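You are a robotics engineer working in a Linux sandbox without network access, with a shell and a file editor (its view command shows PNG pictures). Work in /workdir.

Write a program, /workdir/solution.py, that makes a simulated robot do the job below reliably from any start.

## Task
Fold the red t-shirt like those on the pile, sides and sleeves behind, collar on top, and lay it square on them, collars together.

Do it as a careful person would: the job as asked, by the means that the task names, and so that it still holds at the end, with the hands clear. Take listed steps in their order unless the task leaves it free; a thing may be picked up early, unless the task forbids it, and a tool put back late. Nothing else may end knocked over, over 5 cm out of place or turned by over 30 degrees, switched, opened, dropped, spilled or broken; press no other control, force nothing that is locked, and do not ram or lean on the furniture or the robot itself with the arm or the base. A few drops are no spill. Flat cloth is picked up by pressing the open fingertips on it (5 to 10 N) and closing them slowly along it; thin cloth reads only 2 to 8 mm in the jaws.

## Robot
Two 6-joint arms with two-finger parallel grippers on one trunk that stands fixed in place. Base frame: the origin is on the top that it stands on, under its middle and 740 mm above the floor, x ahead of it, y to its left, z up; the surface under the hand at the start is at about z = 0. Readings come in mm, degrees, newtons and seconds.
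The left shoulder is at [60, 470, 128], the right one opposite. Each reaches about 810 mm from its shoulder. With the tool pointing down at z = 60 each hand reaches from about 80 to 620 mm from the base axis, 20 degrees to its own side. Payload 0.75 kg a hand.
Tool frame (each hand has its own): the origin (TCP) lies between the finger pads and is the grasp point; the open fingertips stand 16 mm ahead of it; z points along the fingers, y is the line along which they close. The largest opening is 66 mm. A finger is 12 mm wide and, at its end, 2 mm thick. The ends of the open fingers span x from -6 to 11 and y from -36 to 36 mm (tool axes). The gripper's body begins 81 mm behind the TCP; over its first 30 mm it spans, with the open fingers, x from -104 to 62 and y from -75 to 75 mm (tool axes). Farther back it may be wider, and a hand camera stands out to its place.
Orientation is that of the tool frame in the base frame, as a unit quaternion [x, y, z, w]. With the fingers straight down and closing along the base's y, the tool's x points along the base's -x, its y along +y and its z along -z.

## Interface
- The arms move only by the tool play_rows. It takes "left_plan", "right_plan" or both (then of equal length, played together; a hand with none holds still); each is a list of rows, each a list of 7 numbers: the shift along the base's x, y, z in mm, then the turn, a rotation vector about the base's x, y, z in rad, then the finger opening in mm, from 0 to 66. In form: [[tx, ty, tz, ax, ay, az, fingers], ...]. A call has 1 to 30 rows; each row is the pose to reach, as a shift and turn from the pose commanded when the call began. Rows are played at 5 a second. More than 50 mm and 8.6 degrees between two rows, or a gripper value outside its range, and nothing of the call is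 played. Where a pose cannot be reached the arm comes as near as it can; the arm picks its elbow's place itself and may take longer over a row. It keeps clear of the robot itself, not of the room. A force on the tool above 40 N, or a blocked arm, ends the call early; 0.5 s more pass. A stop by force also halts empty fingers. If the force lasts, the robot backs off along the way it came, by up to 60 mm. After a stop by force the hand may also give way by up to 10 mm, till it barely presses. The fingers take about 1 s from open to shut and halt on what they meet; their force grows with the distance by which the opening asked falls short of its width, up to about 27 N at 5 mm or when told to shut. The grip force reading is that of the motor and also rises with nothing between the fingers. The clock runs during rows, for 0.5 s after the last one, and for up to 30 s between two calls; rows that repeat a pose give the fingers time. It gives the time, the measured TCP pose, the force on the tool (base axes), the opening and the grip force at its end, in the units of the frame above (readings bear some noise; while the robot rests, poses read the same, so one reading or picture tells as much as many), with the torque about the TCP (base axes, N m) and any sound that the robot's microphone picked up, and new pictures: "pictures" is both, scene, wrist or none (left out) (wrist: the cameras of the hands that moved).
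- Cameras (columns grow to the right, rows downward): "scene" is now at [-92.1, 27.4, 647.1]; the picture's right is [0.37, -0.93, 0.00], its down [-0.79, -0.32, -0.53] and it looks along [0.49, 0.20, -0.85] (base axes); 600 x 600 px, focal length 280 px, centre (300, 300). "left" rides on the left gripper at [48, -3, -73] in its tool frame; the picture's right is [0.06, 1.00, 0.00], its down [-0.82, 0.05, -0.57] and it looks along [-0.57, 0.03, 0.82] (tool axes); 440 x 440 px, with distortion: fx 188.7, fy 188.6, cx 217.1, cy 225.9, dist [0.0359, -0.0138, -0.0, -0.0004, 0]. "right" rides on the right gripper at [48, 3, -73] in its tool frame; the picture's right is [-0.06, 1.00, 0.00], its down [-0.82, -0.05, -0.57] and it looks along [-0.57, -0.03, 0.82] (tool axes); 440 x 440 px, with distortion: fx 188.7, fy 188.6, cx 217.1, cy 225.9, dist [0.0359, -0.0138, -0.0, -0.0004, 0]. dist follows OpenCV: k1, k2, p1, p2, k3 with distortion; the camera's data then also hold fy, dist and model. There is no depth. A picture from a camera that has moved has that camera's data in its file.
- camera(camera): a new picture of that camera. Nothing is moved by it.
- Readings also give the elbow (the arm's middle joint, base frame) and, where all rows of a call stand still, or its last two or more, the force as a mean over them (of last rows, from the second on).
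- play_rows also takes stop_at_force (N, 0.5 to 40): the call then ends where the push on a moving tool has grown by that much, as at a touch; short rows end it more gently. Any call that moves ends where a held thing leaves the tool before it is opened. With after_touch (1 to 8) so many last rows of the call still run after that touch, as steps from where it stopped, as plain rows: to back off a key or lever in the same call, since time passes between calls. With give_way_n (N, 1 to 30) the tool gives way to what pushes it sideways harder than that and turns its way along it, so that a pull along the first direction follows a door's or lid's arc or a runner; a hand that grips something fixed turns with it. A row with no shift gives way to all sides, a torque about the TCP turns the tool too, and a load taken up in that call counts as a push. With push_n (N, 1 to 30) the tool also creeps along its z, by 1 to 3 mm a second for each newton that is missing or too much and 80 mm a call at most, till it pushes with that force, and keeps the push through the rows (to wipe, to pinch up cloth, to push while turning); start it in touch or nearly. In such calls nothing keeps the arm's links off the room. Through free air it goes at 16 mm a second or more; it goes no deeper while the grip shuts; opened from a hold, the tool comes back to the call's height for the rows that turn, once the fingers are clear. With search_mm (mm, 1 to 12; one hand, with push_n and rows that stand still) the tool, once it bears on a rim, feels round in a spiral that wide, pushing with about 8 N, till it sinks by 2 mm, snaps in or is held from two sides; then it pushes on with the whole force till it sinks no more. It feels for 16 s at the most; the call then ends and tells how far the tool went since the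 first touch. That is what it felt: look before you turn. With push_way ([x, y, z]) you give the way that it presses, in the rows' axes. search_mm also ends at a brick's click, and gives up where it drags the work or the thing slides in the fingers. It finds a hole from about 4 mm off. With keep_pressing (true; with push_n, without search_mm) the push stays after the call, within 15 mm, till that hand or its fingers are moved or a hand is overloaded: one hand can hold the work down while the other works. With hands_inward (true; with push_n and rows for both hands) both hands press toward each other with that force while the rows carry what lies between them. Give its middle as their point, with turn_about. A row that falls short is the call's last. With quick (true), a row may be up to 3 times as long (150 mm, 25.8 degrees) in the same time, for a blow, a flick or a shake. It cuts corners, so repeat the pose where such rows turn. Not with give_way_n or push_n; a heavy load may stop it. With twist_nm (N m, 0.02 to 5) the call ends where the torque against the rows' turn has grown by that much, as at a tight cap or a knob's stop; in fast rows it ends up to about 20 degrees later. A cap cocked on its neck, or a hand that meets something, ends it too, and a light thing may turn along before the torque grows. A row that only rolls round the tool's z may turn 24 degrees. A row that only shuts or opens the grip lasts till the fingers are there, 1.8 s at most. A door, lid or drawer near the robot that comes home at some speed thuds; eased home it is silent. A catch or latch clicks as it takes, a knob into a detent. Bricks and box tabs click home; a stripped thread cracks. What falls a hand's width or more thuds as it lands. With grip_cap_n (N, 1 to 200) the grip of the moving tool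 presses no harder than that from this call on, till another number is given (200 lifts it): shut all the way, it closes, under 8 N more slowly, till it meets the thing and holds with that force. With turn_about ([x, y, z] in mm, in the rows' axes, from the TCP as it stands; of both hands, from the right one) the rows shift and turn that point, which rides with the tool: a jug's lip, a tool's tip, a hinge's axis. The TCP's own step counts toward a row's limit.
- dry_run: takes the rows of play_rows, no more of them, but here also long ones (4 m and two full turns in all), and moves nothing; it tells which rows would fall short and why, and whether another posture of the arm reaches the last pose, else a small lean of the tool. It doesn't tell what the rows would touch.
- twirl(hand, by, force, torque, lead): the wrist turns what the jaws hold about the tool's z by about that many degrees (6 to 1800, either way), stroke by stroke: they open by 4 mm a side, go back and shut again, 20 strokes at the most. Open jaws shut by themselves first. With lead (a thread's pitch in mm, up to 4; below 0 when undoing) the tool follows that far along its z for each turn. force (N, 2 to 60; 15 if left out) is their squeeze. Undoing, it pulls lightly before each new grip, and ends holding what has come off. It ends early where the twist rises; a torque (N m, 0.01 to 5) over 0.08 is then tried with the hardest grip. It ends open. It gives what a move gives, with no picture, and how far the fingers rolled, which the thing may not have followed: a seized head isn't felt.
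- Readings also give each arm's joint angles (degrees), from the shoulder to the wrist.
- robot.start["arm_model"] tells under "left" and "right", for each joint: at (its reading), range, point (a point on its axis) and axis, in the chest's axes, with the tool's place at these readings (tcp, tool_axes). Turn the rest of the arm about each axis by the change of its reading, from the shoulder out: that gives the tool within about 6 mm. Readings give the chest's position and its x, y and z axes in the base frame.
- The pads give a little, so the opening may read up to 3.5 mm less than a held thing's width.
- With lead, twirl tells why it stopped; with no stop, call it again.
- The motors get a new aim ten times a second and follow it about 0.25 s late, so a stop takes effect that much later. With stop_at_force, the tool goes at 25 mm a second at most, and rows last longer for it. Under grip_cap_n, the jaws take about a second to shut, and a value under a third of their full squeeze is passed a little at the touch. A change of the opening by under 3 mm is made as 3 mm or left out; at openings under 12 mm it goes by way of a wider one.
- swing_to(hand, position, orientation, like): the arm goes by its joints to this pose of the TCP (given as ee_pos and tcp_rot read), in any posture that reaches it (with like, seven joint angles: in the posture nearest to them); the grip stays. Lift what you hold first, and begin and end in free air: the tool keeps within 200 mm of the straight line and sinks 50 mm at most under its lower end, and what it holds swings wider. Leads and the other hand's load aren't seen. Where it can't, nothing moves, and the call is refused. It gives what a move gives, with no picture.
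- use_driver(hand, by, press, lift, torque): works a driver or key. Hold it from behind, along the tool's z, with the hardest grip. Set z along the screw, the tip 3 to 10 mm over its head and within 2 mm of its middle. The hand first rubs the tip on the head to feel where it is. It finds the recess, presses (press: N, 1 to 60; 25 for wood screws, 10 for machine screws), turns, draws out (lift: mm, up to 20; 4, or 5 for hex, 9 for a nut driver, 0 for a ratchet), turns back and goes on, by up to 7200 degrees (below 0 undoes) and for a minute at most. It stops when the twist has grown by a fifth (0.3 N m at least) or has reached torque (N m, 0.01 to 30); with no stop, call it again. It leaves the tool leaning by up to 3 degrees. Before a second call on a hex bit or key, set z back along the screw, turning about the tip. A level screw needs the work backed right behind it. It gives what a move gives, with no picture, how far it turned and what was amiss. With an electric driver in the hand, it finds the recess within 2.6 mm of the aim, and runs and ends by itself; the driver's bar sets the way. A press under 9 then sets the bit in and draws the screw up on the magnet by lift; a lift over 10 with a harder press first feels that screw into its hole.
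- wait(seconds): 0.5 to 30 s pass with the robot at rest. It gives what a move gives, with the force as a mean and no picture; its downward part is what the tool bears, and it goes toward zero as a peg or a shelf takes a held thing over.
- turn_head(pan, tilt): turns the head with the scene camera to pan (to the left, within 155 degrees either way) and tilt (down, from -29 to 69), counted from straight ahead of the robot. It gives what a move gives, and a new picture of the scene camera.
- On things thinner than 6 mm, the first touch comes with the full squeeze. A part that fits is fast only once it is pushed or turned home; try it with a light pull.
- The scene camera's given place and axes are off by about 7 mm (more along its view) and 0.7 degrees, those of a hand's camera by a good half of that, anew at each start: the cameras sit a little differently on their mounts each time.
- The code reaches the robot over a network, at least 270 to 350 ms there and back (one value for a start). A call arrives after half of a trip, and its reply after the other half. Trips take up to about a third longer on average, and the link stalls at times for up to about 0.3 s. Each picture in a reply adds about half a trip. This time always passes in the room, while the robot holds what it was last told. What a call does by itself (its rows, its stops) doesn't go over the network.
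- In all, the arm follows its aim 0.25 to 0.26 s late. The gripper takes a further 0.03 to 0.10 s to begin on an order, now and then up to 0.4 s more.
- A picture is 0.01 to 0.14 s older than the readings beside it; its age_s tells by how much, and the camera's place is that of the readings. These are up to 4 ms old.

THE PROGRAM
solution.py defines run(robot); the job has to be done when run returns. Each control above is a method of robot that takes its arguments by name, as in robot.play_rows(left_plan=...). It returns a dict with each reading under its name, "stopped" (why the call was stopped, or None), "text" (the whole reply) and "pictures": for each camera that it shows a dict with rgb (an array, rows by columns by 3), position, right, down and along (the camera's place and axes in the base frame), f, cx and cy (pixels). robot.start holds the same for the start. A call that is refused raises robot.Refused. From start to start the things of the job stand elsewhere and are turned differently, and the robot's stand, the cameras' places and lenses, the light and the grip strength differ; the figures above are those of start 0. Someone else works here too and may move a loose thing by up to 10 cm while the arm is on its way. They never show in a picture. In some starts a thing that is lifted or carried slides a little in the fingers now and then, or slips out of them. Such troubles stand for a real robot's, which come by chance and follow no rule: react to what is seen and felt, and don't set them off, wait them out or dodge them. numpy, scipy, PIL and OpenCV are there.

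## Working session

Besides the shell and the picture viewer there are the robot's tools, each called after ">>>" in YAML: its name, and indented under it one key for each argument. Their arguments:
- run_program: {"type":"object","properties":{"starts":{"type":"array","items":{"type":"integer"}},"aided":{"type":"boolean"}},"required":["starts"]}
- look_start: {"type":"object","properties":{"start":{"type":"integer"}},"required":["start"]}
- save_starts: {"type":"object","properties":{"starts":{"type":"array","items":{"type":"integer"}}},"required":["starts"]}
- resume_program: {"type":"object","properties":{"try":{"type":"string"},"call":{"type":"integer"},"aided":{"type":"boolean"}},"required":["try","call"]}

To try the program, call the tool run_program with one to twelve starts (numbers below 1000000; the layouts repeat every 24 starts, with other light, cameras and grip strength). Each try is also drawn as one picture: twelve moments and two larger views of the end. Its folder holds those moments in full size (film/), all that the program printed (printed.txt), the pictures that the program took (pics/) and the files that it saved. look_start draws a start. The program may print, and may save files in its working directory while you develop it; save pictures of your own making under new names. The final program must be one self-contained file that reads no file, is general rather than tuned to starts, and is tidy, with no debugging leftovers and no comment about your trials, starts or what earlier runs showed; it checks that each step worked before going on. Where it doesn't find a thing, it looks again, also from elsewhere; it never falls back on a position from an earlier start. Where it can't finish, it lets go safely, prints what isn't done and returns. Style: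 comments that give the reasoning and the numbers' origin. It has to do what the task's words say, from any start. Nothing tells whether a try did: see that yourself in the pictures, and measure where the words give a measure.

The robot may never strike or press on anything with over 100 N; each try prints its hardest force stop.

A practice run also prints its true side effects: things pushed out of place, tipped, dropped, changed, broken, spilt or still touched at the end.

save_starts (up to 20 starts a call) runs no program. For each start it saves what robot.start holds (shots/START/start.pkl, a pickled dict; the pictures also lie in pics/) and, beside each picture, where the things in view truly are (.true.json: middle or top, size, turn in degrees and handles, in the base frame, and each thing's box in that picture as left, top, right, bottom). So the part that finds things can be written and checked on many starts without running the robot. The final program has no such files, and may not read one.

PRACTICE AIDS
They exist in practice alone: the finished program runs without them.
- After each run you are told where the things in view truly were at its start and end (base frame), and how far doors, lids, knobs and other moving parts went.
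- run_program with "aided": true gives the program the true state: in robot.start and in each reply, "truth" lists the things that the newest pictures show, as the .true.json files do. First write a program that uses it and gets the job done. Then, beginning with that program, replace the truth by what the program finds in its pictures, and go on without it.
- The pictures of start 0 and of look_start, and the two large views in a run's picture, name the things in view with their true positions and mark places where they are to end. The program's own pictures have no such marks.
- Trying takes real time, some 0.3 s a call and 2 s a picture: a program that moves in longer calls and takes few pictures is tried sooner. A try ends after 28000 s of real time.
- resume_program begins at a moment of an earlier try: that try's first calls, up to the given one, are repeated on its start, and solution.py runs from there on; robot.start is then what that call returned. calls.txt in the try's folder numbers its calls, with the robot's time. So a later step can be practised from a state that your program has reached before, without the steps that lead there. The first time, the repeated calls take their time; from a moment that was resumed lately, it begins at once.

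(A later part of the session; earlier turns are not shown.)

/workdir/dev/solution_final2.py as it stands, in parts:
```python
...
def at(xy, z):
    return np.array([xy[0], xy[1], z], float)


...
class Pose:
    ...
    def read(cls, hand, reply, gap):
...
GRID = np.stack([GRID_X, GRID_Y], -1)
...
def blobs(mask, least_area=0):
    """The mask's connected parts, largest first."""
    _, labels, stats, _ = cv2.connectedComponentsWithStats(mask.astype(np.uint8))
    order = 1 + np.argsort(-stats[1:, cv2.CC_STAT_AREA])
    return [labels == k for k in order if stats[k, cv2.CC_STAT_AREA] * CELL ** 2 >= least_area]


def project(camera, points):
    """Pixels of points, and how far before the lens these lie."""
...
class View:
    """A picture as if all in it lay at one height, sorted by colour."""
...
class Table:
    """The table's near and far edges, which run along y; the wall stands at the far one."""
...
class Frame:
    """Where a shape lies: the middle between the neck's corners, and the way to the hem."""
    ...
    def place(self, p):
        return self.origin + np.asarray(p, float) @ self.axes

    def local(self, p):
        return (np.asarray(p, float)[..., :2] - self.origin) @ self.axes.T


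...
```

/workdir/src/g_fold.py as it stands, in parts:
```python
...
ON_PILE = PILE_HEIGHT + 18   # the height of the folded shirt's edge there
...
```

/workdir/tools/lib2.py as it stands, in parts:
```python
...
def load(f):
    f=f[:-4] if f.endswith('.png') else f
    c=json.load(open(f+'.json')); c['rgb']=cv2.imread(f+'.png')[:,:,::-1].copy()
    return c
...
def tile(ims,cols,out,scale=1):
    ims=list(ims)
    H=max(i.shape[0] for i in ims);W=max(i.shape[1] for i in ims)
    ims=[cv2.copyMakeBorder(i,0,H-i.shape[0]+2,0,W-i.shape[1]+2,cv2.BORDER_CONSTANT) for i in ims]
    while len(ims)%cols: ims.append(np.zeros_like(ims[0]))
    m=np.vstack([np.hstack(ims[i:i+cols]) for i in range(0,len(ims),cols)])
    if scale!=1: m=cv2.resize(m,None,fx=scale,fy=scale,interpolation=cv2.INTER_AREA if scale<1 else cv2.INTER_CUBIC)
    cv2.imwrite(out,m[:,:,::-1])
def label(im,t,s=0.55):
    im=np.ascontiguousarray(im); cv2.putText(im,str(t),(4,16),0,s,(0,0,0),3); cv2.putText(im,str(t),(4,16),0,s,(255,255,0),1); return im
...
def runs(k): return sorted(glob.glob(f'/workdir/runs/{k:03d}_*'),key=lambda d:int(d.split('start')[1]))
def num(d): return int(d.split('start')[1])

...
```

>>> run_program:
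  starts: [132,133,134,135,136,137,138,139,140,141,142,143]

```text
start 132: the program ran to its end; ended at 846 s after 257 calls; force stops 0; side effects: none; picture: runs/027_start132/film.png
truly, at the start (base frame, mm): red t-shirt middle [120.0, 107.0, 32.0], its own corners (two of the hem, then the upper outer ends) [[76.0, 123.0, 2.0], [115.0, 93.0, 1.0], [143.0, 17.0, 1.0], [142.0, 213.0, 4.0]], the middle of its top edge [176.0, 117.0, 2.0], 21% lying open; softener bottle middle [500.0, -510.0, 125.0], turned -98.0 degrees; laundry soap middle [510.0, -400.0, 18.0], turned -78.0 degrees; plastic bowl middle [440.0, 650.0, 48.0], turned -90.0 degrees
truly, at the end (base frame, mm): red t-shirt middle [44.0, -213.0, 58.0], its own corners (two of the hem, then the upper outer ends) [[110.0, -188.0, 45.0], [123.0, -223.0, 52.0], [74.0, -148.0, 62.0], [88.0, -224.0, 58.0]], the middle of its top edge [164.0, -198.0, 43.0], 25% lying open; plastic bowl middle [440.0, 650.0, 48.0], turned -90.0 degrees; softener bottle middle [500.0, -510.0, 125.0], turned -98.0 degrees; folded blue t-shirt middle [58.0, -218.0, 31.0], turned -80.0 degrees; folded green t-shirt middle [60.0, -220.0, 10.0], turned -82.0 degrees; laundry soap middle [510.0, -400.0, 18.0], turned -78.0 degrees
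On the pile: edges off by 21 mm, size by 23 mm, collar by 7 mm and 3 degrees; sides straight within 10 mm.
After 211 s: the shirt does not lie square on the pile, and the shirt is not the size of the others, and something sticks out of the folded shirt.
On the pile: edges off by 19 mm, size by 12 mm, collar by 3 mm and 6 degrees; sides straight within 9 mm.
After 536 s: the shirt does not lie square on the pile, and something sticks out of the folded shirt.
On the pile: edges off by 10 mm, size by 19 mm, collar by 2 mm and 3 degrees; sides straight within 8 mm.
Done after 846 s: the shirt lies folded on the pile.

start 133: the program ran to its end; ended at 187 s after 62 calls; force stops 0; side effects: none; picture: runs/027_start133/film.png
truly, at the start (base frame, mm): red t-shirt middle [56.0, 166.0, 32.0], its own corners (two of the hem, then the upper outer ends) [[15.0, 187.0, 2.0], [50.0, 154.0, 1.0], [70.0, 75.0, 1.0], [90.0, 269.0, 4.0]], the middle of its top edge [113.0, 170.0, 2.0], 21% lying open; softener bottle middle [450.0, -560.0, 125.0], turned -98.0 degrees; laundry soap middle [460.0, -450.0, 18.0], turned -78.0 degrees; plastic bowl middle [390.0, 600.0, 48.0], turned -90.0 degrees
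truly, at the end (base frame, mm): red t-shirt middle [55.0, -199.0, 57.0], its own corners (two of the hem, then the upper outer ends) [[139.0, -199.0, 48.0], [133.0, -223.0, 46.0], [106.0, -173.0, 63.0], [113.0, -208.0, 54.0]], the middle of its top edge [157.0, -255.0, 43.0], 26% lying open; plastic bowl middle [390.0, 600.0, 48.0], turned -90.0 degrees; softener bottle middle [450.0, -560.0, 125.0], turned -98.0 degrees; laundry soap middle [460.0, -450.0, 18.0], turned -78.0 degrees; folded blue t-shirt middle [64.0, -201.0, 31.0], turned -109.0 degrees; folded green t-shirt middle [59.0, -206.0, 10.0], turned -112.0 degrees
On the pile: edges off by 10 mm, size by 8 mm, collar by 13 mm and 2 degrees; sides straight within 7 mm.
Done after 187 s: the shirt lies folded on the pile.

start 134: the program ran to its end; ended at 1349 s after 395 calls; force stops 0; side effects: none; picture: runs/027_start134/film.png
truly, at the start (base frame, mm): red t-shirt middle [110.0, 143.0, 32.0], its own corners (two of the hem, then the upper outer ends) [[65.0, 133.0, 2.0], [113.0, 129.0, 1.0], [178.0, 81.0, 1.0], [71.0, 244.0, 4.0]], the middle of its top edge [152.0, 182.0, 2.0], 21% lying open; softener bottle middle [550.0, -460.0, 125.0], turned -98.0 degrees; laundry soap middle [560.0, -350.0, 18.0], turned -78.0 degrees; folded blue t-shirt middle [185.0, -183.0, 31.0], turned -67.0 degrees; folded green t-shirt middle [187.0, -191.0, 10.0], turned -70.0 degrees; plastic bowl middle [490.0, 700.0, 48.0], turned -90.0 degrees
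truly, at the end (base frame, mm): red t-shirt middle [326.0, 165.0, 6.0], its own corners (two of the hem, then the upper outer ends) [[407.0, -77.0, 2.0], [283.0, -42.0, 17.0], [369.0, 294.0, 18.0], [416.0, 245.0, 1.0]], the middle of its top edge [328.0, 357.0, 2.0], 66% lying open; folded blue t-shirt middle [186.0, -204.0, 31.0], turned -63.0 degrees; folded green t-shirt middle [187.0, -213.0, 10.0], turned -66.0 degrees; plastic bowl middle [490.0, 700.0, 48.0], turned -90.0 degrees; softener bottle middle [550.0, -460.0, 125.0], turned -98.0 degrees; laundry soap middle [560.0, -350.0, 18.0], turned -78.0 degrees
On the pile: edges off by 12 mm, size by 23 mm, collar by 5 mm and 4 degrees; sides straight within 6 mm.
After 215 s: the shirt is not the size of the others.
On the pile: edges off by 37 mm, size by 60 mm, collar by 5 mm and 3 degrees; sides straight within 27 mm.
After 772 s: the shirt does not lie square on the pile, and the shirt is not the size of the others, and something sticks out of the folded shirt.
After 783 s: the fingers shut on nothing.
After 923 s: the collar did not come to lie open.
On the pile: edges off by 43 mm, size by 62 mm, collar by 28 mm and 2 degrees; sides straight within 7 mm.
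After 1153 s: the shirt does not lie square on the pile, and the shirt is not the size of the others, and the collar does not lie open in the middle.
After 1345 s: the first side is folded askew.
Not done: the shirt does not lie neatly folded on the pile.

start 135: the program ran to its end; ended at 692 s after 207 calls; force stops 1, the hardest at 40 N; side effects: none; picture: runs/027_start135/film.png
truly, at the start (base frame, mm): red t-shirt middle [112.0, 170.0, 32.0], its own corners (two of the hem, then the upper outer ends) [[68.0, 186.0, 2.0], [107.0, 156.0, 1.0], [135.0, 80.0, 1.0], [134.0, 276.0, 4.0]], the middle of its top edge [168.0, 180.0, 2.0], 21% lying open; softener bottle middle [550.0, -560.0, 125.0], turned -98.0 degrees; laundry soap middle [560.0, -450.0, 18.0], turned -78.0 degrees; plastic bowl middle [490.0, 600.0, 48.0], turned -90.0 degrees; folded blue t-shirt middle [213.0, -150.0, 31.0], turned -81.0 degrees; folded green t-shirt middle [215.0, -152.0, 10.0], turned -83.0 degrees
truly, at the end (base frame, mm): red t-shirt middle [205.0, -144.0, 59.0], its own corners (two of the hem, then the upper outer ends) [[275.0, -92.0, 52.0], [284.0, -141.0, 57.0], [270.0, -88.0, 63.0], [209.0, -160.0, 52.0]], the middle of its top edge [317.0, -108.0, 43.0], 24% lying open; plastic bowl middle [490.0, 600.0, 48.0], turned -90.0 degrees; folded blue t-shirt middle [213.0, -150.0, 31.0], turned -81.0 degrees; folded green t-shirt middle [215.0, -152.0, 10.0], turned -83.0 degrees; softener bottle middle [550.0, -560.0, 125.0], turned -98.0 degrees; laundry soap middle [560.0, -450.0, 18.0], turned -78.0 degrees
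On the pile: edges off by 20 mm, size by 18 mm, collar by 19 mm and 1 degrees; sides straight within 4 mm.
After 218 s: the shirt does not lie square on the pile.
After 288 s: the hands were held up.
After 307 s: the fingers shut on nothing.
On the pile: edges off by 13 mm, size by 13 mm, collar by 19 mm and 2 degrees; sides straight within 9 mm.
Done after 692 s: the shirt lies folded on the pile.

start 136: the program ran to its end; ended at 363 s after 108 calls; force stops 0; side effects: none; picture: runs/027_start136/film.png
truly, at the start (base frame, mm): red t-shirt middle [15.0, 179.0, 32.0], its own corners (two of the hem, then the upper outer ends) [[-31.0, 172.0, 2.0], [17.0, 165.0, 1.0], [79.0, 113.0, 1.0], [-18.0, 283.0, 4.0]], the middle of its top edge [59.0, 216.0, 2.0], 21% lying open; softener bottle middle [500.0, -510.0, 125.0], turned -98.0 degrees; laundry soap middle [510.0, -400.0, 18.0], turned -78.0 degrees; plastic bowl middle [440.0, 650.0, 48.0], turned -90.0 degrees; folded blue t-shirt middle [107.0, -203.0, 31.0], turned -118.0 degrees; folded green t-shirt middle [100.0, -205.0, 10.0], turned -121.0 degrees
truly, at the end (base frame, mm): red t-shirt middle [100.0, -186.0, 60.0], its own corners (two of the hem, then the upper outer ends) [[172.0, -173.0, 44.0], [157.0, -246.0, 51.0], [177.0, -163.0, 52.0], [96.0, -242.0, 54.0]], the middle of its top edge [205.0, -234.0, 43.0], 24% lying open; plastic bowl middle [440.0, 650.0, 48.0], turned -90.0 degrees; softener bottle middle [500.0, -510.0, 125.0], turned -98.0 degrees; folded blue t-shirt middle [107.0, -203.0, 31.0], turned -118.0 degrees; folded green t-shirt middle [100.0, -205.0, 10.0], turned -121.0 degrees; laundry soap middle [510.0, -400.0, 18.0], turned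 -78.0 degrees
After 87 s: the collar did not come to lie open.
On the pile: edges off by 15 mm, size by 16 mm, collar by 9 mm and 6 degrees; sides straight within 5 mm.
Done after 363 s: the shirt lies folded on the pile.

start 137: the program ran to its end; ended at 1088 s after 334 calls; force stops 0; side effects: none; picture: runs/027_start137/film.png
truly, at the start (base frame, mm): red t-shirt middle [243.0, 183.0, 32.0], its own corners (two of the hem, then the upper outer ends) [[199.0, 169.0, 2.0], [248.0, 169.0, 1.0], [316.0, 126.0, 1.0], [197.0, 281.0, 4.0]], the middle of its top edge [282.0, 225.0, 2.0], 21% lying open; softener bottle middle [600.0, -510.0, 125.0], turned -98.0 degrees; laundry soap middle [610.0, -400.0, 18.0], turned -78.0 degrees; folded blue t-shirt middle [243.0, -93.0, 31.0], turned -113.0 degrees; folded green t-shirt middle [237.0, -95.0, 10.0], turned -115.0 degrees
truly, at the end (base frame, mm): red t-shirt middle [239.0, -89.0, 55.0], its own corners (two of the hem, then the upper outer ends) [[335.0, -45.0, 49.0], [288.0, -145.0, 43.0], [323.0, -61.0, 56.0], [253.0, -131.0, 57.0]], the middle of its top edge [349.0, -147.0, 32.0], 29% lying open; plastic bowl middle [540.0, 650.0, 48.0], turned -90.0 degrees; folded blue t-shirt middle [243.0, -93.0, 31.0], turned -113.0 degrees; softener bottle middle [600.0, -510.0, 125.0], turned -98.0 degrees; folded green t-shirt middle [237.0, -95.0, 10.0], turned -115.0 degrees; laundry soap middle [610.0, -400.0, 18.0], turned -78.0 degrees
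On the pile: edges off by 19 mm, size by 36 mm, collar by 26 mm and 6 degrees; sides straight within 4 mm.
After 205 s: the shirt does not lie square on the pile, and the shirt is not the size of the others, and the collar does not lie open in the middle.
On the pile: edges off by 20 mm, size by 22 mm, collar by 9 mm and 0 degrees; sides straight within 6 mm.
After 497 s: the shirt does not lie square on the pile, and the shirt is not the size of the others.
After 575 s: no corner of the shirt is within reach.
After 666 s: no corner of the shirt is within reach.
After 738 s: no corner of the shirt is within reach.
On the pile: edges off by 12 mm, size by 5 mm, collar by 13 mm and 0 degrees; sides straight within 5 mm.
Done after 1087 s: the shirt lies folded on the pile.

start 138: the program ran to its end; ended at 974 s after 298 calls; force stops 0; side effects: none; picture: runs/027_start138/film.png
truly, at the start (base frame, mm): red t-shirt middle [92.0, 149.0, 32.0], its own corners (two of the hem, then the upper outer ends) [[47.0, 157.0, 2.0], [90.0, 135.0, 1.0], [131.0, 65.0, 1.0], [95.0, 257.0, 4.0]], the middle of its top edge [146.0, 169.0, 2.0], 21% lying open; softener bottle middle [550.0, -560.0, 125.0], turned -98.0 degrees; laundry soap middle [560.0, -450.0, 18.0], turned -78.0 degrees; plastic bowl middle [490.0, 600.0, 48.0], turned -90.0 degrees; folded blue t-shirt middle [138.0, -198.0, 31.0], turned -68.0 degrees; folded green t-shirt middle [140.0, -206.0, 10.0], turned -71.0 degrees
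truly, at the end (base frame, mm): red t-shirt middle [128.0, -187.0, 57.0], its own corners (two of the hem, then the upper outer ends) [[189.0, -130.0, 47.0], [210.0, -181.0, 47.0], [201.0, -129.0, 48.0], [162.0, -214.0, 53.0]], the middle of its top edge [234.0, -144.0, 43.0], 27% lying open; plastic bowl middle [490.0, 600.0, 48.0], turned -90.0 degrees; folded blue t-shirt middle [138.0, -199.0, 31.0], turned -68.0 degrees; folded green t-shirt middle [140.0, -206.0, 10.0], turned -71.0 degrees; softener bottle middle [550.0, -560.0, 125.0], turned -98.0 degrees; laundry soap middle [560.0, -450.0, 18.0], turned -78.0 degrees
On the pile: edges off by 12 mm, size by 4 mm, collar by 25 mm and 5 degrees; sides straight within 6 mm.
After 200 s: the collar does not lie open in the middle.
After 446 s: the first side did not come out right.
On the pile: edges off by 13 mm, size by 25 mm, collar by 8 mm and 1 degrees; sides straight within 10 mm.
After 719 s: the shirt is not the size of the others.
On the pile: edges off by 16 mm, size by 12 mm, collar by 8 mm and 2 degrees; sides straight within 7 mm.
Done after 973 s: the shirt lies folded on the pile.

start 139: the program ran to its end; ended at 1235 s after 374 calls; force stops 0; side effects: none; picture: runs/027_start139/film.png
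truly, at the start (base frame, mm): red t-shirt middle [81.0, 205.0, 32.0], its own corners (two of the hem, then the upper outer ends) [[37.0, 192.0, 2.0], [85.0, 191.0, 1.0], [153.0, 146.0, 1.0], [37.0, 304.0, 4.0]], the middle of its top edge [121.0, 246.0, 2.0], 21% lying open; softener bottle middle [550.0, -460.0, 125.0], turned -98.0 degrees; laundry soap middle [560.0, -350.0, 18.0], turned -78.0 degrees; plastic bowl middle [490.0, 700.0, 48.0], turned -90.0 degrees
truly, at the end (base frame, mm): red t-shirt middle [55.0, -185.0, 57.0], its own corners (two of the hem, then the upper outer ends) [[143.0, -152.0, 44.0], [82.0, -244.0, 48.0], [151.0, -199.0, 44.0], [86.0, -223.0, 43.0]], the middle of its top edge [185.0, -205.0, 42.0], 29% lying open; plastic bowl middle [490.0, 700.0, 48.0], turned -90.0 degrees; folded blue t-shirt middle [65.0, -200.0, 31.0], turned -105.0 degrees; folded green t-shirt middle [60.0, -207.0, 10.0], turned -108.0 degrees; softener bottle middle [550.0, -460.0, 125.0], turned -98.0 degrees; laundry soap middle [560.0, -350.0, 18.0], turned -78.0 degrees
After 119 s: the collar did not come to lie open.
After 267 s: the first side is folded askew.
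After 372 s: the first side did not come out right.
After 468 s: the first side is folded askew.
On the pile: edges off by 36 mm, size by 43 mm, collar by 8 mm and 3 degrees; sides straight within 4 mm.
After 688 s: the shirt does not lie square on the pile, and the shirt is not the size of the others.
On the pile: edges off by 25 mm, size by 16 mm, collar by 1 mm and 2 degrees; sides straight within 5 mm.
After 932 s: the shirt does not lie square on the pile.
After 945 s: the fingers shut on nothing.
After 960 s: the fingers shut on nothing.
After 990 s: the cloth is not where it was seen.
On the pile: edges off by 15 mm, size by 20 mm, collar by 20 mm and 3 degrees; sides straight within 4 mm.
Done after 1235 s: the shirt lies folded on the pile.

start 140: the program ran to its end; ended at 205 s after 62 calls; force stops 0; side effects: none; picture: runs/027_start140/film.png
truly, at the start (base frame, mm): red t-shirt middle [12.0, 156.0, 32.0], its own corners (two of the hem, then the upper outer ends) [[-34.0, 153.0, 2.0], [13.0, 142.0, 1.0], [71.0, 85.0, 1.0], [-12.0, 262.0, 4.0]], the middle of its top edge [59.0, 189.0, 2.0], 21% lying open; softener bottle middle [450.0, -560.0, 125.0], turned -98.0 degrees; laundry soap middle [460.0, -450.0, 18.0], turned -78.0 degrees; plastic bowl middle [390.0, 600.0, 48.0], turned -90.0 degrees
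truly, at the end (base frame, mm): red t-shirt middle [0.0, -225.0, 57.0], its own corners (two of the hem, then the upper outer ends) [[90.0, -232.0, 51.0], [69.0, -261.0, 54.0], [86.0, -225.0, 56.0], [28.0, -283.0, 55.0]], the middle of its top edge [104.0, -256.0, 43.0], 26% lying open; plastic bowl middle [390.0, 600.0, 48.0], turned -90.0 degrees; softener bottle middle [450.0, -560.0, 125.0], turned -98.0 degrees; laundry soap middle [460.0, -450.0, 18.0], turned -78.0 degrees; folded blue t-shirt middle [0.0, -233.0, 31.0], turned -109.0 degrees; folded green t-shirt middle [-5.0, -239.0, 10.0], turned -112.0 degrees
On the pile: edges off by 14 mm, size by 16 mm, collar by 9 mm and 2 degrees; sides straight within 6 mm.
Done after 204 s: the shirt lies folded on the pile.

start 141: the program ran to its end; ended at 770 s after 225 calls; force stops 0; side effects: none; picture: runs/027_start141/film.png
truly, at the start (base frame, mm): red t-shirt middle [101.0, 155.0, 32.0], its own corners (two of the hem, then the upper outer ends) [[59.0, 173.0, 2.0], [96.0, 142.0, 1.0], [121.0, 65.0, 1.0], [128.0, 260.0, 4.0]], the middle of its top edge [158.0, 163.0, 2.0], 21% lying open; softener bottle middle [600.0, -510.0, 125.0], turned -98.0 degrees; laundry soap middle [610.0, -400.0, 18.0], turned -78.0 degrees; plastic bowl middle [540.0, 650.0, 48.0], turned -90.0 degrees; folded blue t-shirt middle [208.0, -114.0, 31.0], turned -88.0 degrees; folded green t-shirt middle [207.0, -122.0, 10.0], turned -91.0 degrees
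truly, at the end (base frame, mm): red t-shirt middle [201.0, -126.0, 57.0], its own corners (two of the hem, then the upper outer ends) [[269.0, -89.0, 49.0], [289.0, -159.0, 45.0], [275.0, -74.0, 70.0], [245.0, -151.0, 51.0]], the middle of its top edge [316.0, -123.0, 46.0], 27% lying open; plastic bowl middle [540.0, 650.0, 48.0], turned -90.0 degrees; folded blue t-shirt middle [208.0, -114.0, 31.0], turned -88.0 degrees; folded green t-shirt middle [207.0, -122.0, 10.0], turned -91.0 degrees; softener bottle middle [600.0, -510.0, 125.0], turned -98.0 degrees; laundry soap middle [610.0, -400.0, 18.0], turned -78.0 degrees
On the pile: edges off by 19 mm, size by 15 mm, collar by 4 mm and 0 degrees; sides straight within 6 mm.
After 191 s: the shirt does not lie square on the pile.
After 327 s: the collar did not come to lie open.
After 456 s: the sides are not folded to the width of the pile.
After 548 s: the collar did not come to lie open.
On the pile: edges off by 19 mm, size by 9 mm, collar by 6 mm and 0 degrees; sides straight within 10 mm.
Done after 770 s: the shirt lies folded on the pile.

start 142: the program ran to its end; ended at 192 s after 62 calls; force stops 0; side effects: none; picture: runs/027_start142/film.png
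truly, at the start (base frame, mm): red t-shirt middle [152.0, 136.0, 32.0], its own corners (two of the hem, then the upper outer ends) [[107.0, 145.0, 2.0], [149.0, 122.0, 1.0], [188.0, 51.0, 1.0], [159.0, 244.0, 4.0]], the middle of its top edge [206.0, 154.0, 2.0], 21% lying open; softener bottle middle [550.0, -460.0, 125.0], turned -98.0 degrees; laundry soap middle [560.0, -350.0, 18.0], turned -78.0 degrees; plastic bowl middle [490.0, 700.0, 48.0], turned -90.0 degrees
truly, at the end (base frame, mm): red t-shirt middle [94.0, -179.0, 58.0], its own corners (two of the hem, then the upper outer ends) [[174.0, -135.0, 49.0], [161.0, -193.0, 43.0], [155.0, -120.0, 60.0], [146.0, -199.0, 56.0]], the middle of its top edge [204.0, -214.0, 41.0], 25% lying open; plastic bowl middle [490.0, 700.0, 48.0], turned -90.0 degrees; folded blue t-shirt middle [93.0, -181.0, 31.0], turned -94.0 degrees; softener bottle middle [550.0, -460.0, 125.0], turned -98.0 degrees; folded green t-shirt middle [91.0, -193.0, 10.0], turned -97.0 degrees; laundry soap middle [560.0, -350.0, 18.0], turned -78.0 degrees
On the pile: edges off by 11 mm, size by 5 mm, collar by 18 mm and 4 degrees; sides straight within 7 mm.
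Done after 192 s: the shirt lies folded on the pile.

start 143: the program ran to its end; ended at 998 s after 300 calls; force stops 0; side effects: none; picture: runs/027_start143/film.png
truly, at the start (base frame, mm): red t-shirt middle [85.0, 159.0, 32.0], its own corners (two of the hem, then the upper outer ends) [[39.0, 159.0, 2.0], [85.0, 145.0, 1.0], [138.0, 83.0, 1.0], [71.0, 266.0, 4.0]], the middle of its top edge [135.0, 187.0, 2.0], 21% lying open; softener bottle middle [550.0, -560.0, 125.0], turned -98.0 degrees; laundry soap middle [560.0, -450.0, 18.0], turned -78.0 degrees; plastic bowl middle [490.0, 600.0, 48.0], turned -90.0 degrees; folded blue t-shirt middle [104.0, -200.0, 31.0], turned -69.0 degrees; folded green t-shirt middle [107.0, -207.0, 10.0], turned -72.0 degrees
truly, at the end (base frame, mm): red t-shirt middle [87.0, -205.0, 58.0], its own corners (two of the hem, then the upper outer ends) [[131.0, -130.0, 48.0], [140.0, -204.0, 43.0], [129.0, -124.0, 60.0], [149.0, -223.0, 44.0]], the middle of its top edge [208.0, -176.0, 44.0], 27% lying open; plastic bowl middle [490.0, 600.0, 48.0], turned -90.0 degrees; folded blue t-shirt middle [105.0, -201.0, 31.0], turned -69.0 degrees; folded green t-shirt middle [107.0, -207.0, 10.0], turned -72.0 degrees; softener bottle middle [550.0, -560.0, 125.0], turned -98.0 degrees; laundry soap middle [560.0, -450.0, 18.0], turned -78.0 degrees
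On the pile: edges off by 25 mm, size by 29 mm, collar by 11 mm and 1 degrees; sides straight within 5 mm.
After 274 s: the shirt does not lie square on the pile, and the shirt is not the size of the others.
After 292 s: the cloth slipped out.
On the pile: edges off by 53 mm, size by 71 mm, collar by 4 mm and 2 degrees; sides straight within 15 mm.
After 566 s: the shirt does not lie square on the pile, and the shirt is not the size of the others, and something sticks out of the folded shirt.
After 679 s: the collar did not come to lie open.
On the pile: edges off by 14 mm, size by 24 mm, collar by 19 mm and 2 degrees; sides straight within 8 mm.
Done after 998 s: the shirt lies folded on the pile.
```

```bash
cd /workdir; cat tools/endpics.py; cat tools/clean_ds.py; cat tools/stages.py; ls runs/027_start133/film runs/027_start133/pics | tail -60
```

```text
# usage: endpics.py RUN[,RUN] [starts] : the head camera's picture of each final, enlarged
import re
exec(open('/workdir/tools/lib2.py').read())
ims=[]
for k in sys.argv[1].split(','):
  for d in runs(int(k)):
    if len(sys.argv)>2 and str(num(d)) not in sys.argv[2].split(','): continue
    L=open(d+'/log.txt').read()
    m=re.search(r'see the shirt on the pile \[\s*(\S+)\s+(\S+)\s*\] (\S+)',L)
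    if not m: continue
    fr=Frame([float(m[1]),float(m[2])],float(m[3])); found=None
    for f in sorted(glob.glob(d+'/pics/*_scene.json')):
        c=load(f[:-5]); u=project(c,at(fr.place([108,0]),60))[0]
        im=cv2.getRectSubPix(c['rgb'],(150,150),tuple(map(float,u))); p=im[45:105,45:105].astype(float)
        sun=((p[...,2]<0.8*p[...,1])&(p[...,1]>0.8*p[...,0])&(p[...,0]>120)).sum(); dark=(im.max(-1)<60).mean()
        if sun>250 and (found is None or dark<found[0]-0.002): found=dark,im
        elif found is not None and sun<250: break
    if found:
        im=found[1]; im=np.clip((im/np.percentile(im,97))**0.9*250,0,255).astype(np.uint8)
        ims.append(label(cv2.resize(im,None,fx=2.7,fy=2.7,interpolation=cv2.INTER_CUBIC),'%s/%d'%(k,num(d))))
tile(ims,4,'/workdir/out/a.png')
# gathers stage pictures of each attempt that reached the check in clean runs -> /tmp/A.pkl
import re
exec(open('/workdir/tools/lib2.py').read())
def gather(k):
  A=[]
  for d in runs(k):
    P={}
    for f in glob.glob(d+'/pics/*.png'):
        n,c=os.path.basename(f)[:-4].split('_'); P.setdefault(int(n),[]).append(c)
    if 2 not in P: continue
    N=sorted(P)[1:]; code=''.join('P' if len(P[n])==2 else P[n][0][0].upper() for n in N)
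    L=open(d+'/printed.txt').read().split('\n')
    table=Table(View(load(f'{d}/pics/001_scene')))
    checks=[i for i,l in enumerate(L) if l.startswith('On the pile')]
    M=list(re.finditer(r'(S)L+(S)(P)([LR]*)(S)S*(S)(P)([LR]*)(S)(P)([LR]*)(SSS+)',code))
    if len(M)!=len(checks): print('mismatch',d,len(M),len(checks),code)
    for m,i in zip(M,checks):
        g=lambda k:N[m.start(k)]
        t=float(re.search(r'(\d+) s',L[i+1])[1]); tail=N[m.start(12):m.end(12)]
        if not L[i+1].startswith('Done'): tail=tail[:-1]
        A.append(dict(d=d,name='%d@%d'%(num(d),t),table=table,line=l_(L,i),final=tail[-1],package=g(9),turned=g(6),strip=g(5),first=g(2),top=g(1),lands=tail[:-1],p1=g(3),p2=g(7),p3=g(10),
                      re=(m[4],m[8],m[11])))
  return A
l_=lambda L,i:re.sub(r' mm|the shirt |sides straight ','',L[i][13:]+' '+L[i+1].split(':')[1][:70])
pic=lambda a,n,c='scene': load('%s/pics/%03d_%s'%(a['d'],a[n] if isinstance(n,str) else n,c))
if __name__=='__main__' and len(sys.argv)>1 and 'clean_ds' in sys.argv[0]:
    A=sum((gather(int(k)) for k in sys.argv[1].split(',')),[])
    for a in A:
        a['pile']=find_pile(pic(a,'package'),a['table'],3.5) or find_pile(pic(a,2),a['table'],5)
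        print(a['name'].ljust(9),len(a['lands'])-1,a['re'],a['line'])
    pickle.dump(A,open('/tmp/A.pkl','wb'))
# usage: stages.py names|all stage[,stage] cols : flat views of stages of the gathered attempts
exec(open('/workdir/tools/clean_ds.py').read())
A=pickle.load(open('/tmp/A.pkl','rb'))
sel=sys.argv[1].split(',')
def flat(a,st,size=(340,300),sc=0.9):
    n=a['lands'][int(st[4:])] if st.startswith('land') else a[st]
    h=dict(final=ON_PILE,package=15,turned=8,strip=8,first=3,top=3).get(st,ON_PILE); c=pic(a,n); v=View(c,h,a['table'])
    if st=='final' or st.startswith('land'): f=a['pile']; shape=FOLDED
    else:
        shape=dict(package=FOLDED,turned=STRIP,strip=STRIP,first=OPEN_SIDE,top=SHIRT_TOP)[st]
        m=Matcher(blobs(v.cloth)[0],v.known,shape); f=m.search()
        if st!='top':
            pts=GRID[blobs(v.cloth)[0]]; mid=shape.mean(0)*[1,0] if st=='first' else np.array([shape[:,0].max()/2,0])
            ang={'first':(-112,-96,-80),'strip':(-112,-96,-80)}.get(st,(-36,-18,0))
            f=min([m.polish(m.polish(Frame(Frame(pts.mean(0),g).place([-shape[:,0].max()/2,-40*(st=='first')]),g))) for g in ang],key=m.cost)
    L=shape[:,0].max(); W=150 if st not in('first','top') else 270
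    u,w=np.meshgrid(np.arange(-45,L+45,1/sc),np.arange(-(W if st!='first' else 130),W,1/sc),indexing='ij')
    P=f.place(np.stack([u,w],-1)); px=project(c,np.dstack([P,np.full(u.shape,h)]))[0].astype(np.float32)
    im=cv2.remap(c['rgb'],px[...,0],px[...,1],cv2.INTER_CUBIC).astype(float); im=np.clip((im/np.percentile(im,97))**0.9*250,0,255).astype(np.uint8)
    for p in resample(shape,12): cv2.circle(im,(int((p[1]-w[0,0])*sc),int((p[0]+45)*sc)),0,(0,255,0),1)
    return label(im,a['name']+' '+st,0.45)
if 'stages' in sys.argv[0]:
  sc=float(sys.argv[4]) if len(sys.argv)>4 else 0.9
  tile([flat(a,st,sc=sc) for a in A if sel==['all'] or a['name'] in sel or a['name'].split('@')[0] in sel for st in sys.argv[2].split(',')],int(sys.argv[3]),'/workdir/out/a.png')
000_scene.json
000_scene.png
001_scene.json
001_scene.png
002_scene.json
002_scene.png
003_left.json
003_left.png
008_scene.json
008_scene.png
009_right.json
009_right.png
013_scene.json
013_scene.png
015_right.json
015_right.png
019_scene.json
019_scene.png
021_left.json
021_left.png
030_scene.json
030_scene.png
031_left.json
031_left.png
031_right.json
031_right.png
034_left.json
034_left.png
040_scene.json
040_scene.png
048_scene.json
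048_scene.png
049_left.json
049_left.png
049_right.json
049_right.png
052_right.json
052_right.png
058_scene.json
058_scene.png
059_right.json
059_right.png
061_scene.json
061_scene.png
062_left.json
062_left.png
062_right.json
062_right.png
064_right.json
064_right.png
068_right.json
068_right.png
070_scene.json
070_scene.png
072_scene.json
072_scene.png
074_scene.json
074_scene.png
075_right.json
075_right.png
```

```bash
cd /workdir && cat > tools/lastpics.py <<'E'
# the last head picture and the last right-hand picture of each try
exec(open('/workdir/tools/lib2.py').read())
A=[];B=[]
for d in runs(int(sys.argv[1])):
    if 'Done after' not in open(d+'/printed.txt').read(): continue
    c=load(sorted(glob.glob(d+'/pics/*_scene.json'))[-1][:-5]); table=Table(View(load(f'{d}/pics/001_scene')))
    v=View(c,ON_PILE,table); m=GRID[blobs(v.cloth)[0]].mean(0); u=project(c,at(m,60))[0]
    im=cv2.getRectSubPix(c['rgb'],(150,150),tuple(map(float,u))); im=np.clip((im/np.percentile(im,97))**0.9*250,0,255).astype(np.uint8)
    A.append(label(cv2.resize(im,None,fx=2.5,fy=2.5,interpolation=cv2.INTER_CUBIC),'%d head'%num(d)))
    c=load(sorted(glob.glob(d+'/pics/*_right.json'))[-1][:-5]); u=project(c,at(m,60))[0]
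    im=cv2.getRectSubPix(c['rgb'],(300,300),tuple(map(float,u))); im=np.clip((im/np.percentile(im,97))**0.9*250,0,255).astype(np.uint8)
    B.append(label(cv2.resize(im,(375,375),interpolation=cv2.INTER_CUBIC),'%d hand'%num(d)))
tile(A,4,'/workdir/out/a.png'); tile(B,4,'/workdir/out/b.png')
E
python3 tools/lastpics.py 27; ls runs/027_start133/film
```

```text
00_0s.png
01_11s.png
02_19s.png
03_45s.png
04_58s.png
05_80s.png
06_95s.png
07_114s.png
08_125s.png
09_145s.png
10_171s.png
11_187s.png
```

View /workdir/out/a.png

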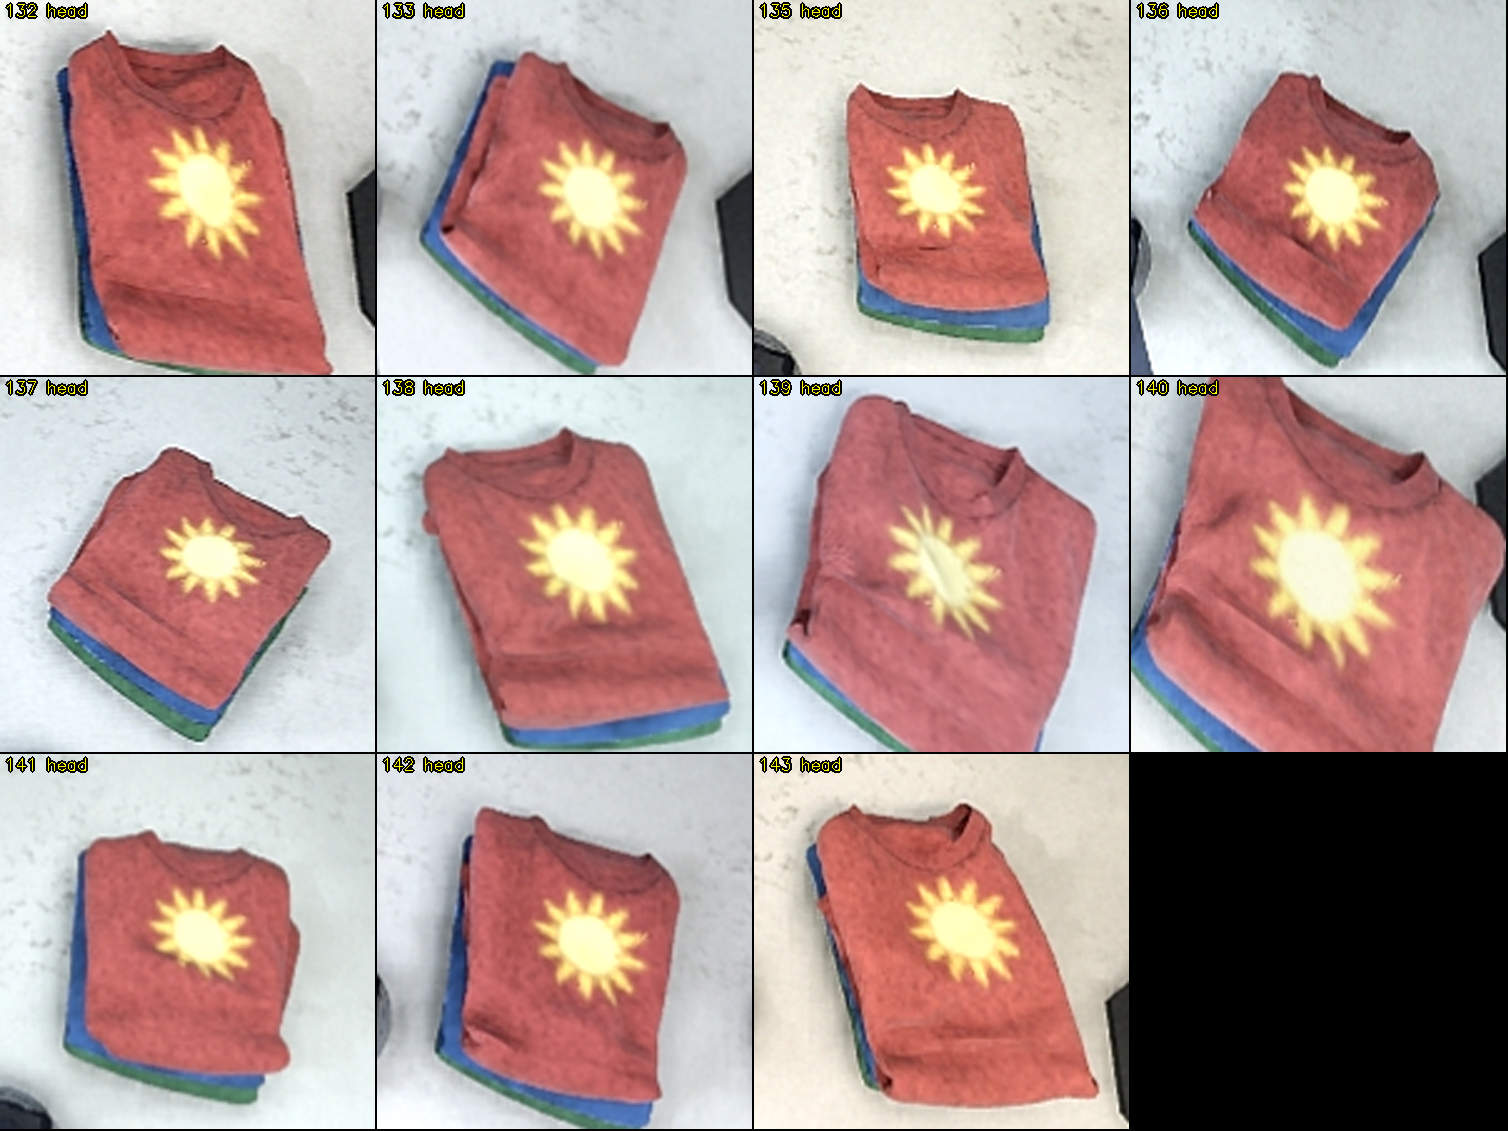

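View /workdir/out/b.png

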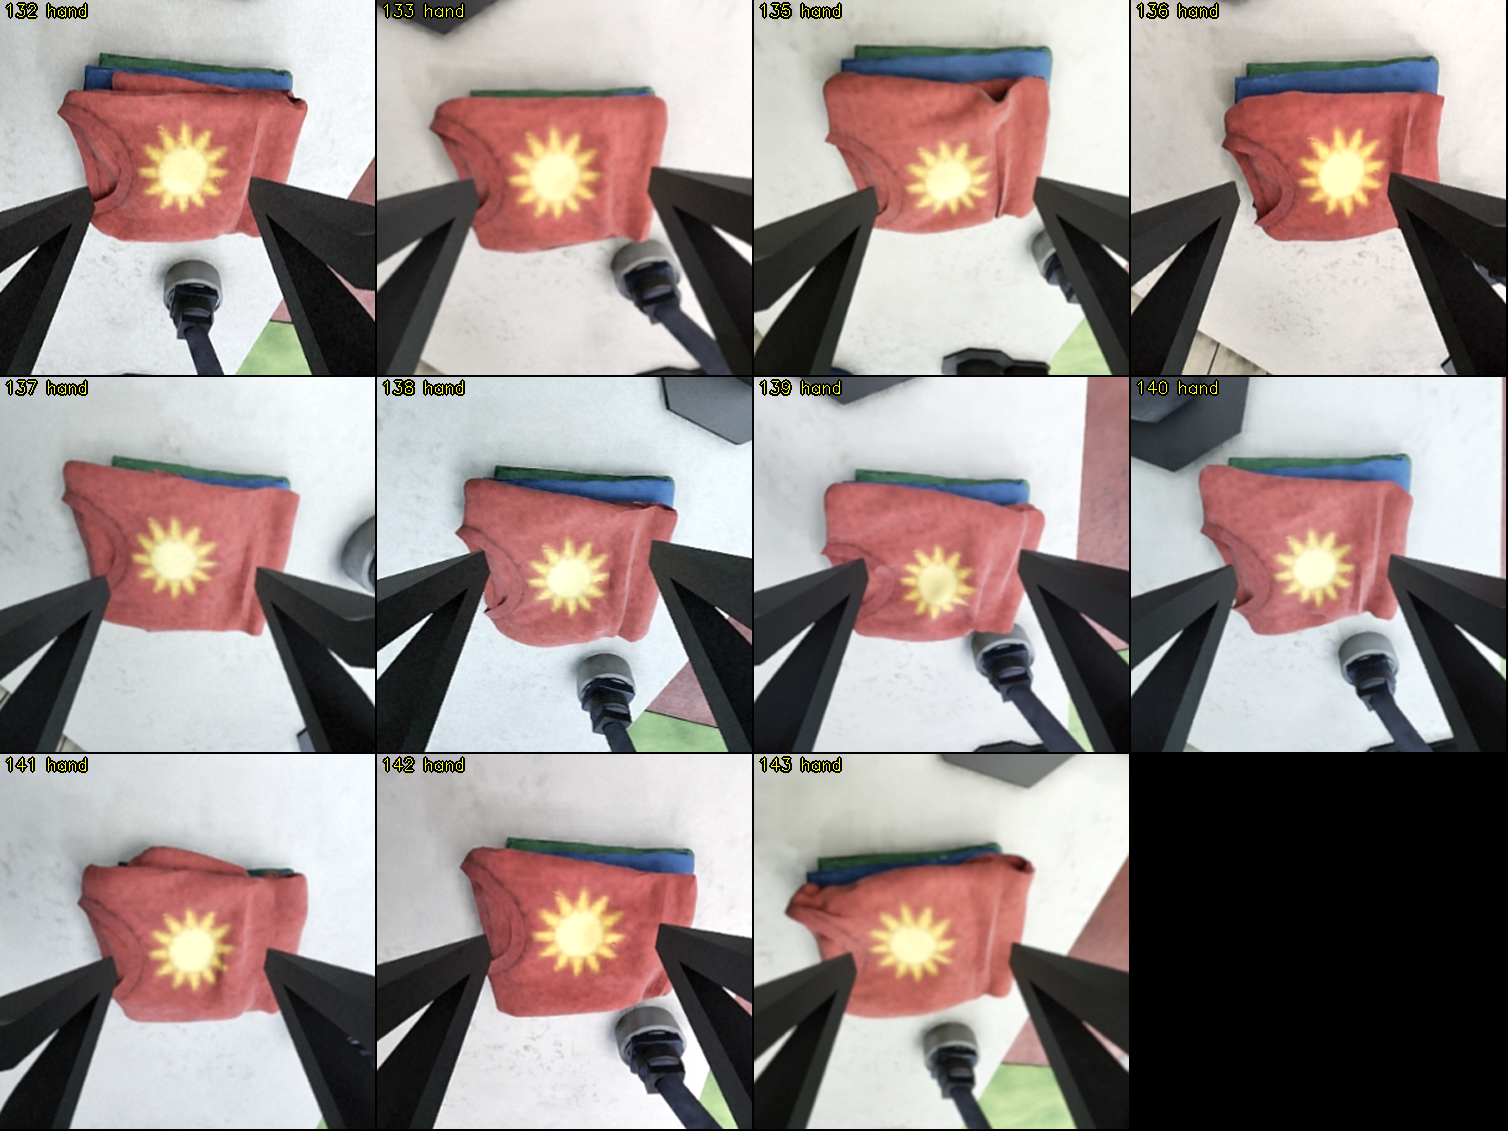

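```bash
cd /workdir && cat > tools/truthcheck.py <<'E'
exec(open('/workdir/tools/lib2.py').read())
T={132:([44,-213],[164,-198],[58,-218],-80),133:([55,-199],[157,-255],[64,-201],-109),135:([205,-144],[317,-108],[213,-150],-81),
136:([100,-186],[205,-234],[107,-203],-118),137:([239,-89],[349,-147],[243,-93],-113),138:([128,-187],[234,-144],[138,-199],-68),
139:([55,-185],[185,-205],[65,-200],-105),140:([0,-225],[104,-256],[0,-233],-109),141:([201,-126],[316,-123],[208,-114],-88),
142:([94,-179],[204,-214],[93,-181],-94),143:([87,-205],[208,-176],[105,-201],-69)}
ims=[]
for d in runs(27):
    k=num(d)
    if k not in T: continue
    mid,neck,pc,yaw=T[k]; f=Frame(pc,yaw+270)   # x down the pile, y to its right
    print(k,'middle',f.local(mid).round(),'neck (pile top edge at -114)',f.local(neck).round())
    table=Table(View(load(f'{d}/pics/001_scene')))
    for cam in ('scene','right'):
        c=load(sorted(glob.glob(d+'/pics/*_%s.json'%cam))[-1][:-5]); sc=1.15; h=55 if cam=='scene' else 46
        u,w=np.meshgrid(np.arange(-160,160,1/sc),np.arange(-140,140,1/sc),indexing='ij')
        P=f.place(np.stack([u,w],-1)); px=project(c,np.dstack([P,np.full(u.shape,h)]))[0].astype(np.float32)
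        im=cv2.remap(c['rgb'],px[...,0],px[...,1],cv2.INTER_CUBIC).astype(float); im=np.clip((im/np.percentile(im,97))**0.9*250,0,255).astype(np.uint8)
        for g,col in ((0,(0,255,0)),(25,(255,255,0))):
            cv2.rectangle(im,(int((140-94.5-g)*sc),int((160-114.5-g)*sc)),(int((140+94.5+g)*sc),int((160+114.5+g)*sc)),col,1)
        if cam=='scene': ims.append(label(im,'%d %s'%(k,cam)))
tile(ims,4,'/workdir/out/a.png')
E
python3 tools/truthcheck.py; python3 -c "
from PIL import Image
print(Image.open('/workdir/runs/027_start141/film.png').size)"
```

```text
132 middle [13. -7.] neck (pile top edge at -114) [-108.   -1.]
133 middle [9. 1.] neck (pile top edge at -114) [-106.   21.]
135 middle [ 7. -7.] neck (pile top edge at -114) [-109.  -25.]
136 middle [ 14. -12.] neck (pile top edge at -114) [-101.  -19.]
137 middle [ 5. -2.] neck (pile top edge at -114) [-119.    8.]
138 middle [  5. -15.] neck (pile top edge at -114) [-110.  -15.]
139 middle [ 14. -12.] neck (pile top edge at -114) [-117.  -26.]
140 middle [ 3. -8.] neck (pile top edge at -114) [-106.  -12.]
141 middle [ 7. 12.] neck (pile top edge at -114) [-108.   13.]
142 middle [-1. -2.] neck (pile top edge at -114) [-113.   25.]
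143 middle [18. -3.] neck (pile top edge at -114) [-105.   14.]
(1280, 1000)
```

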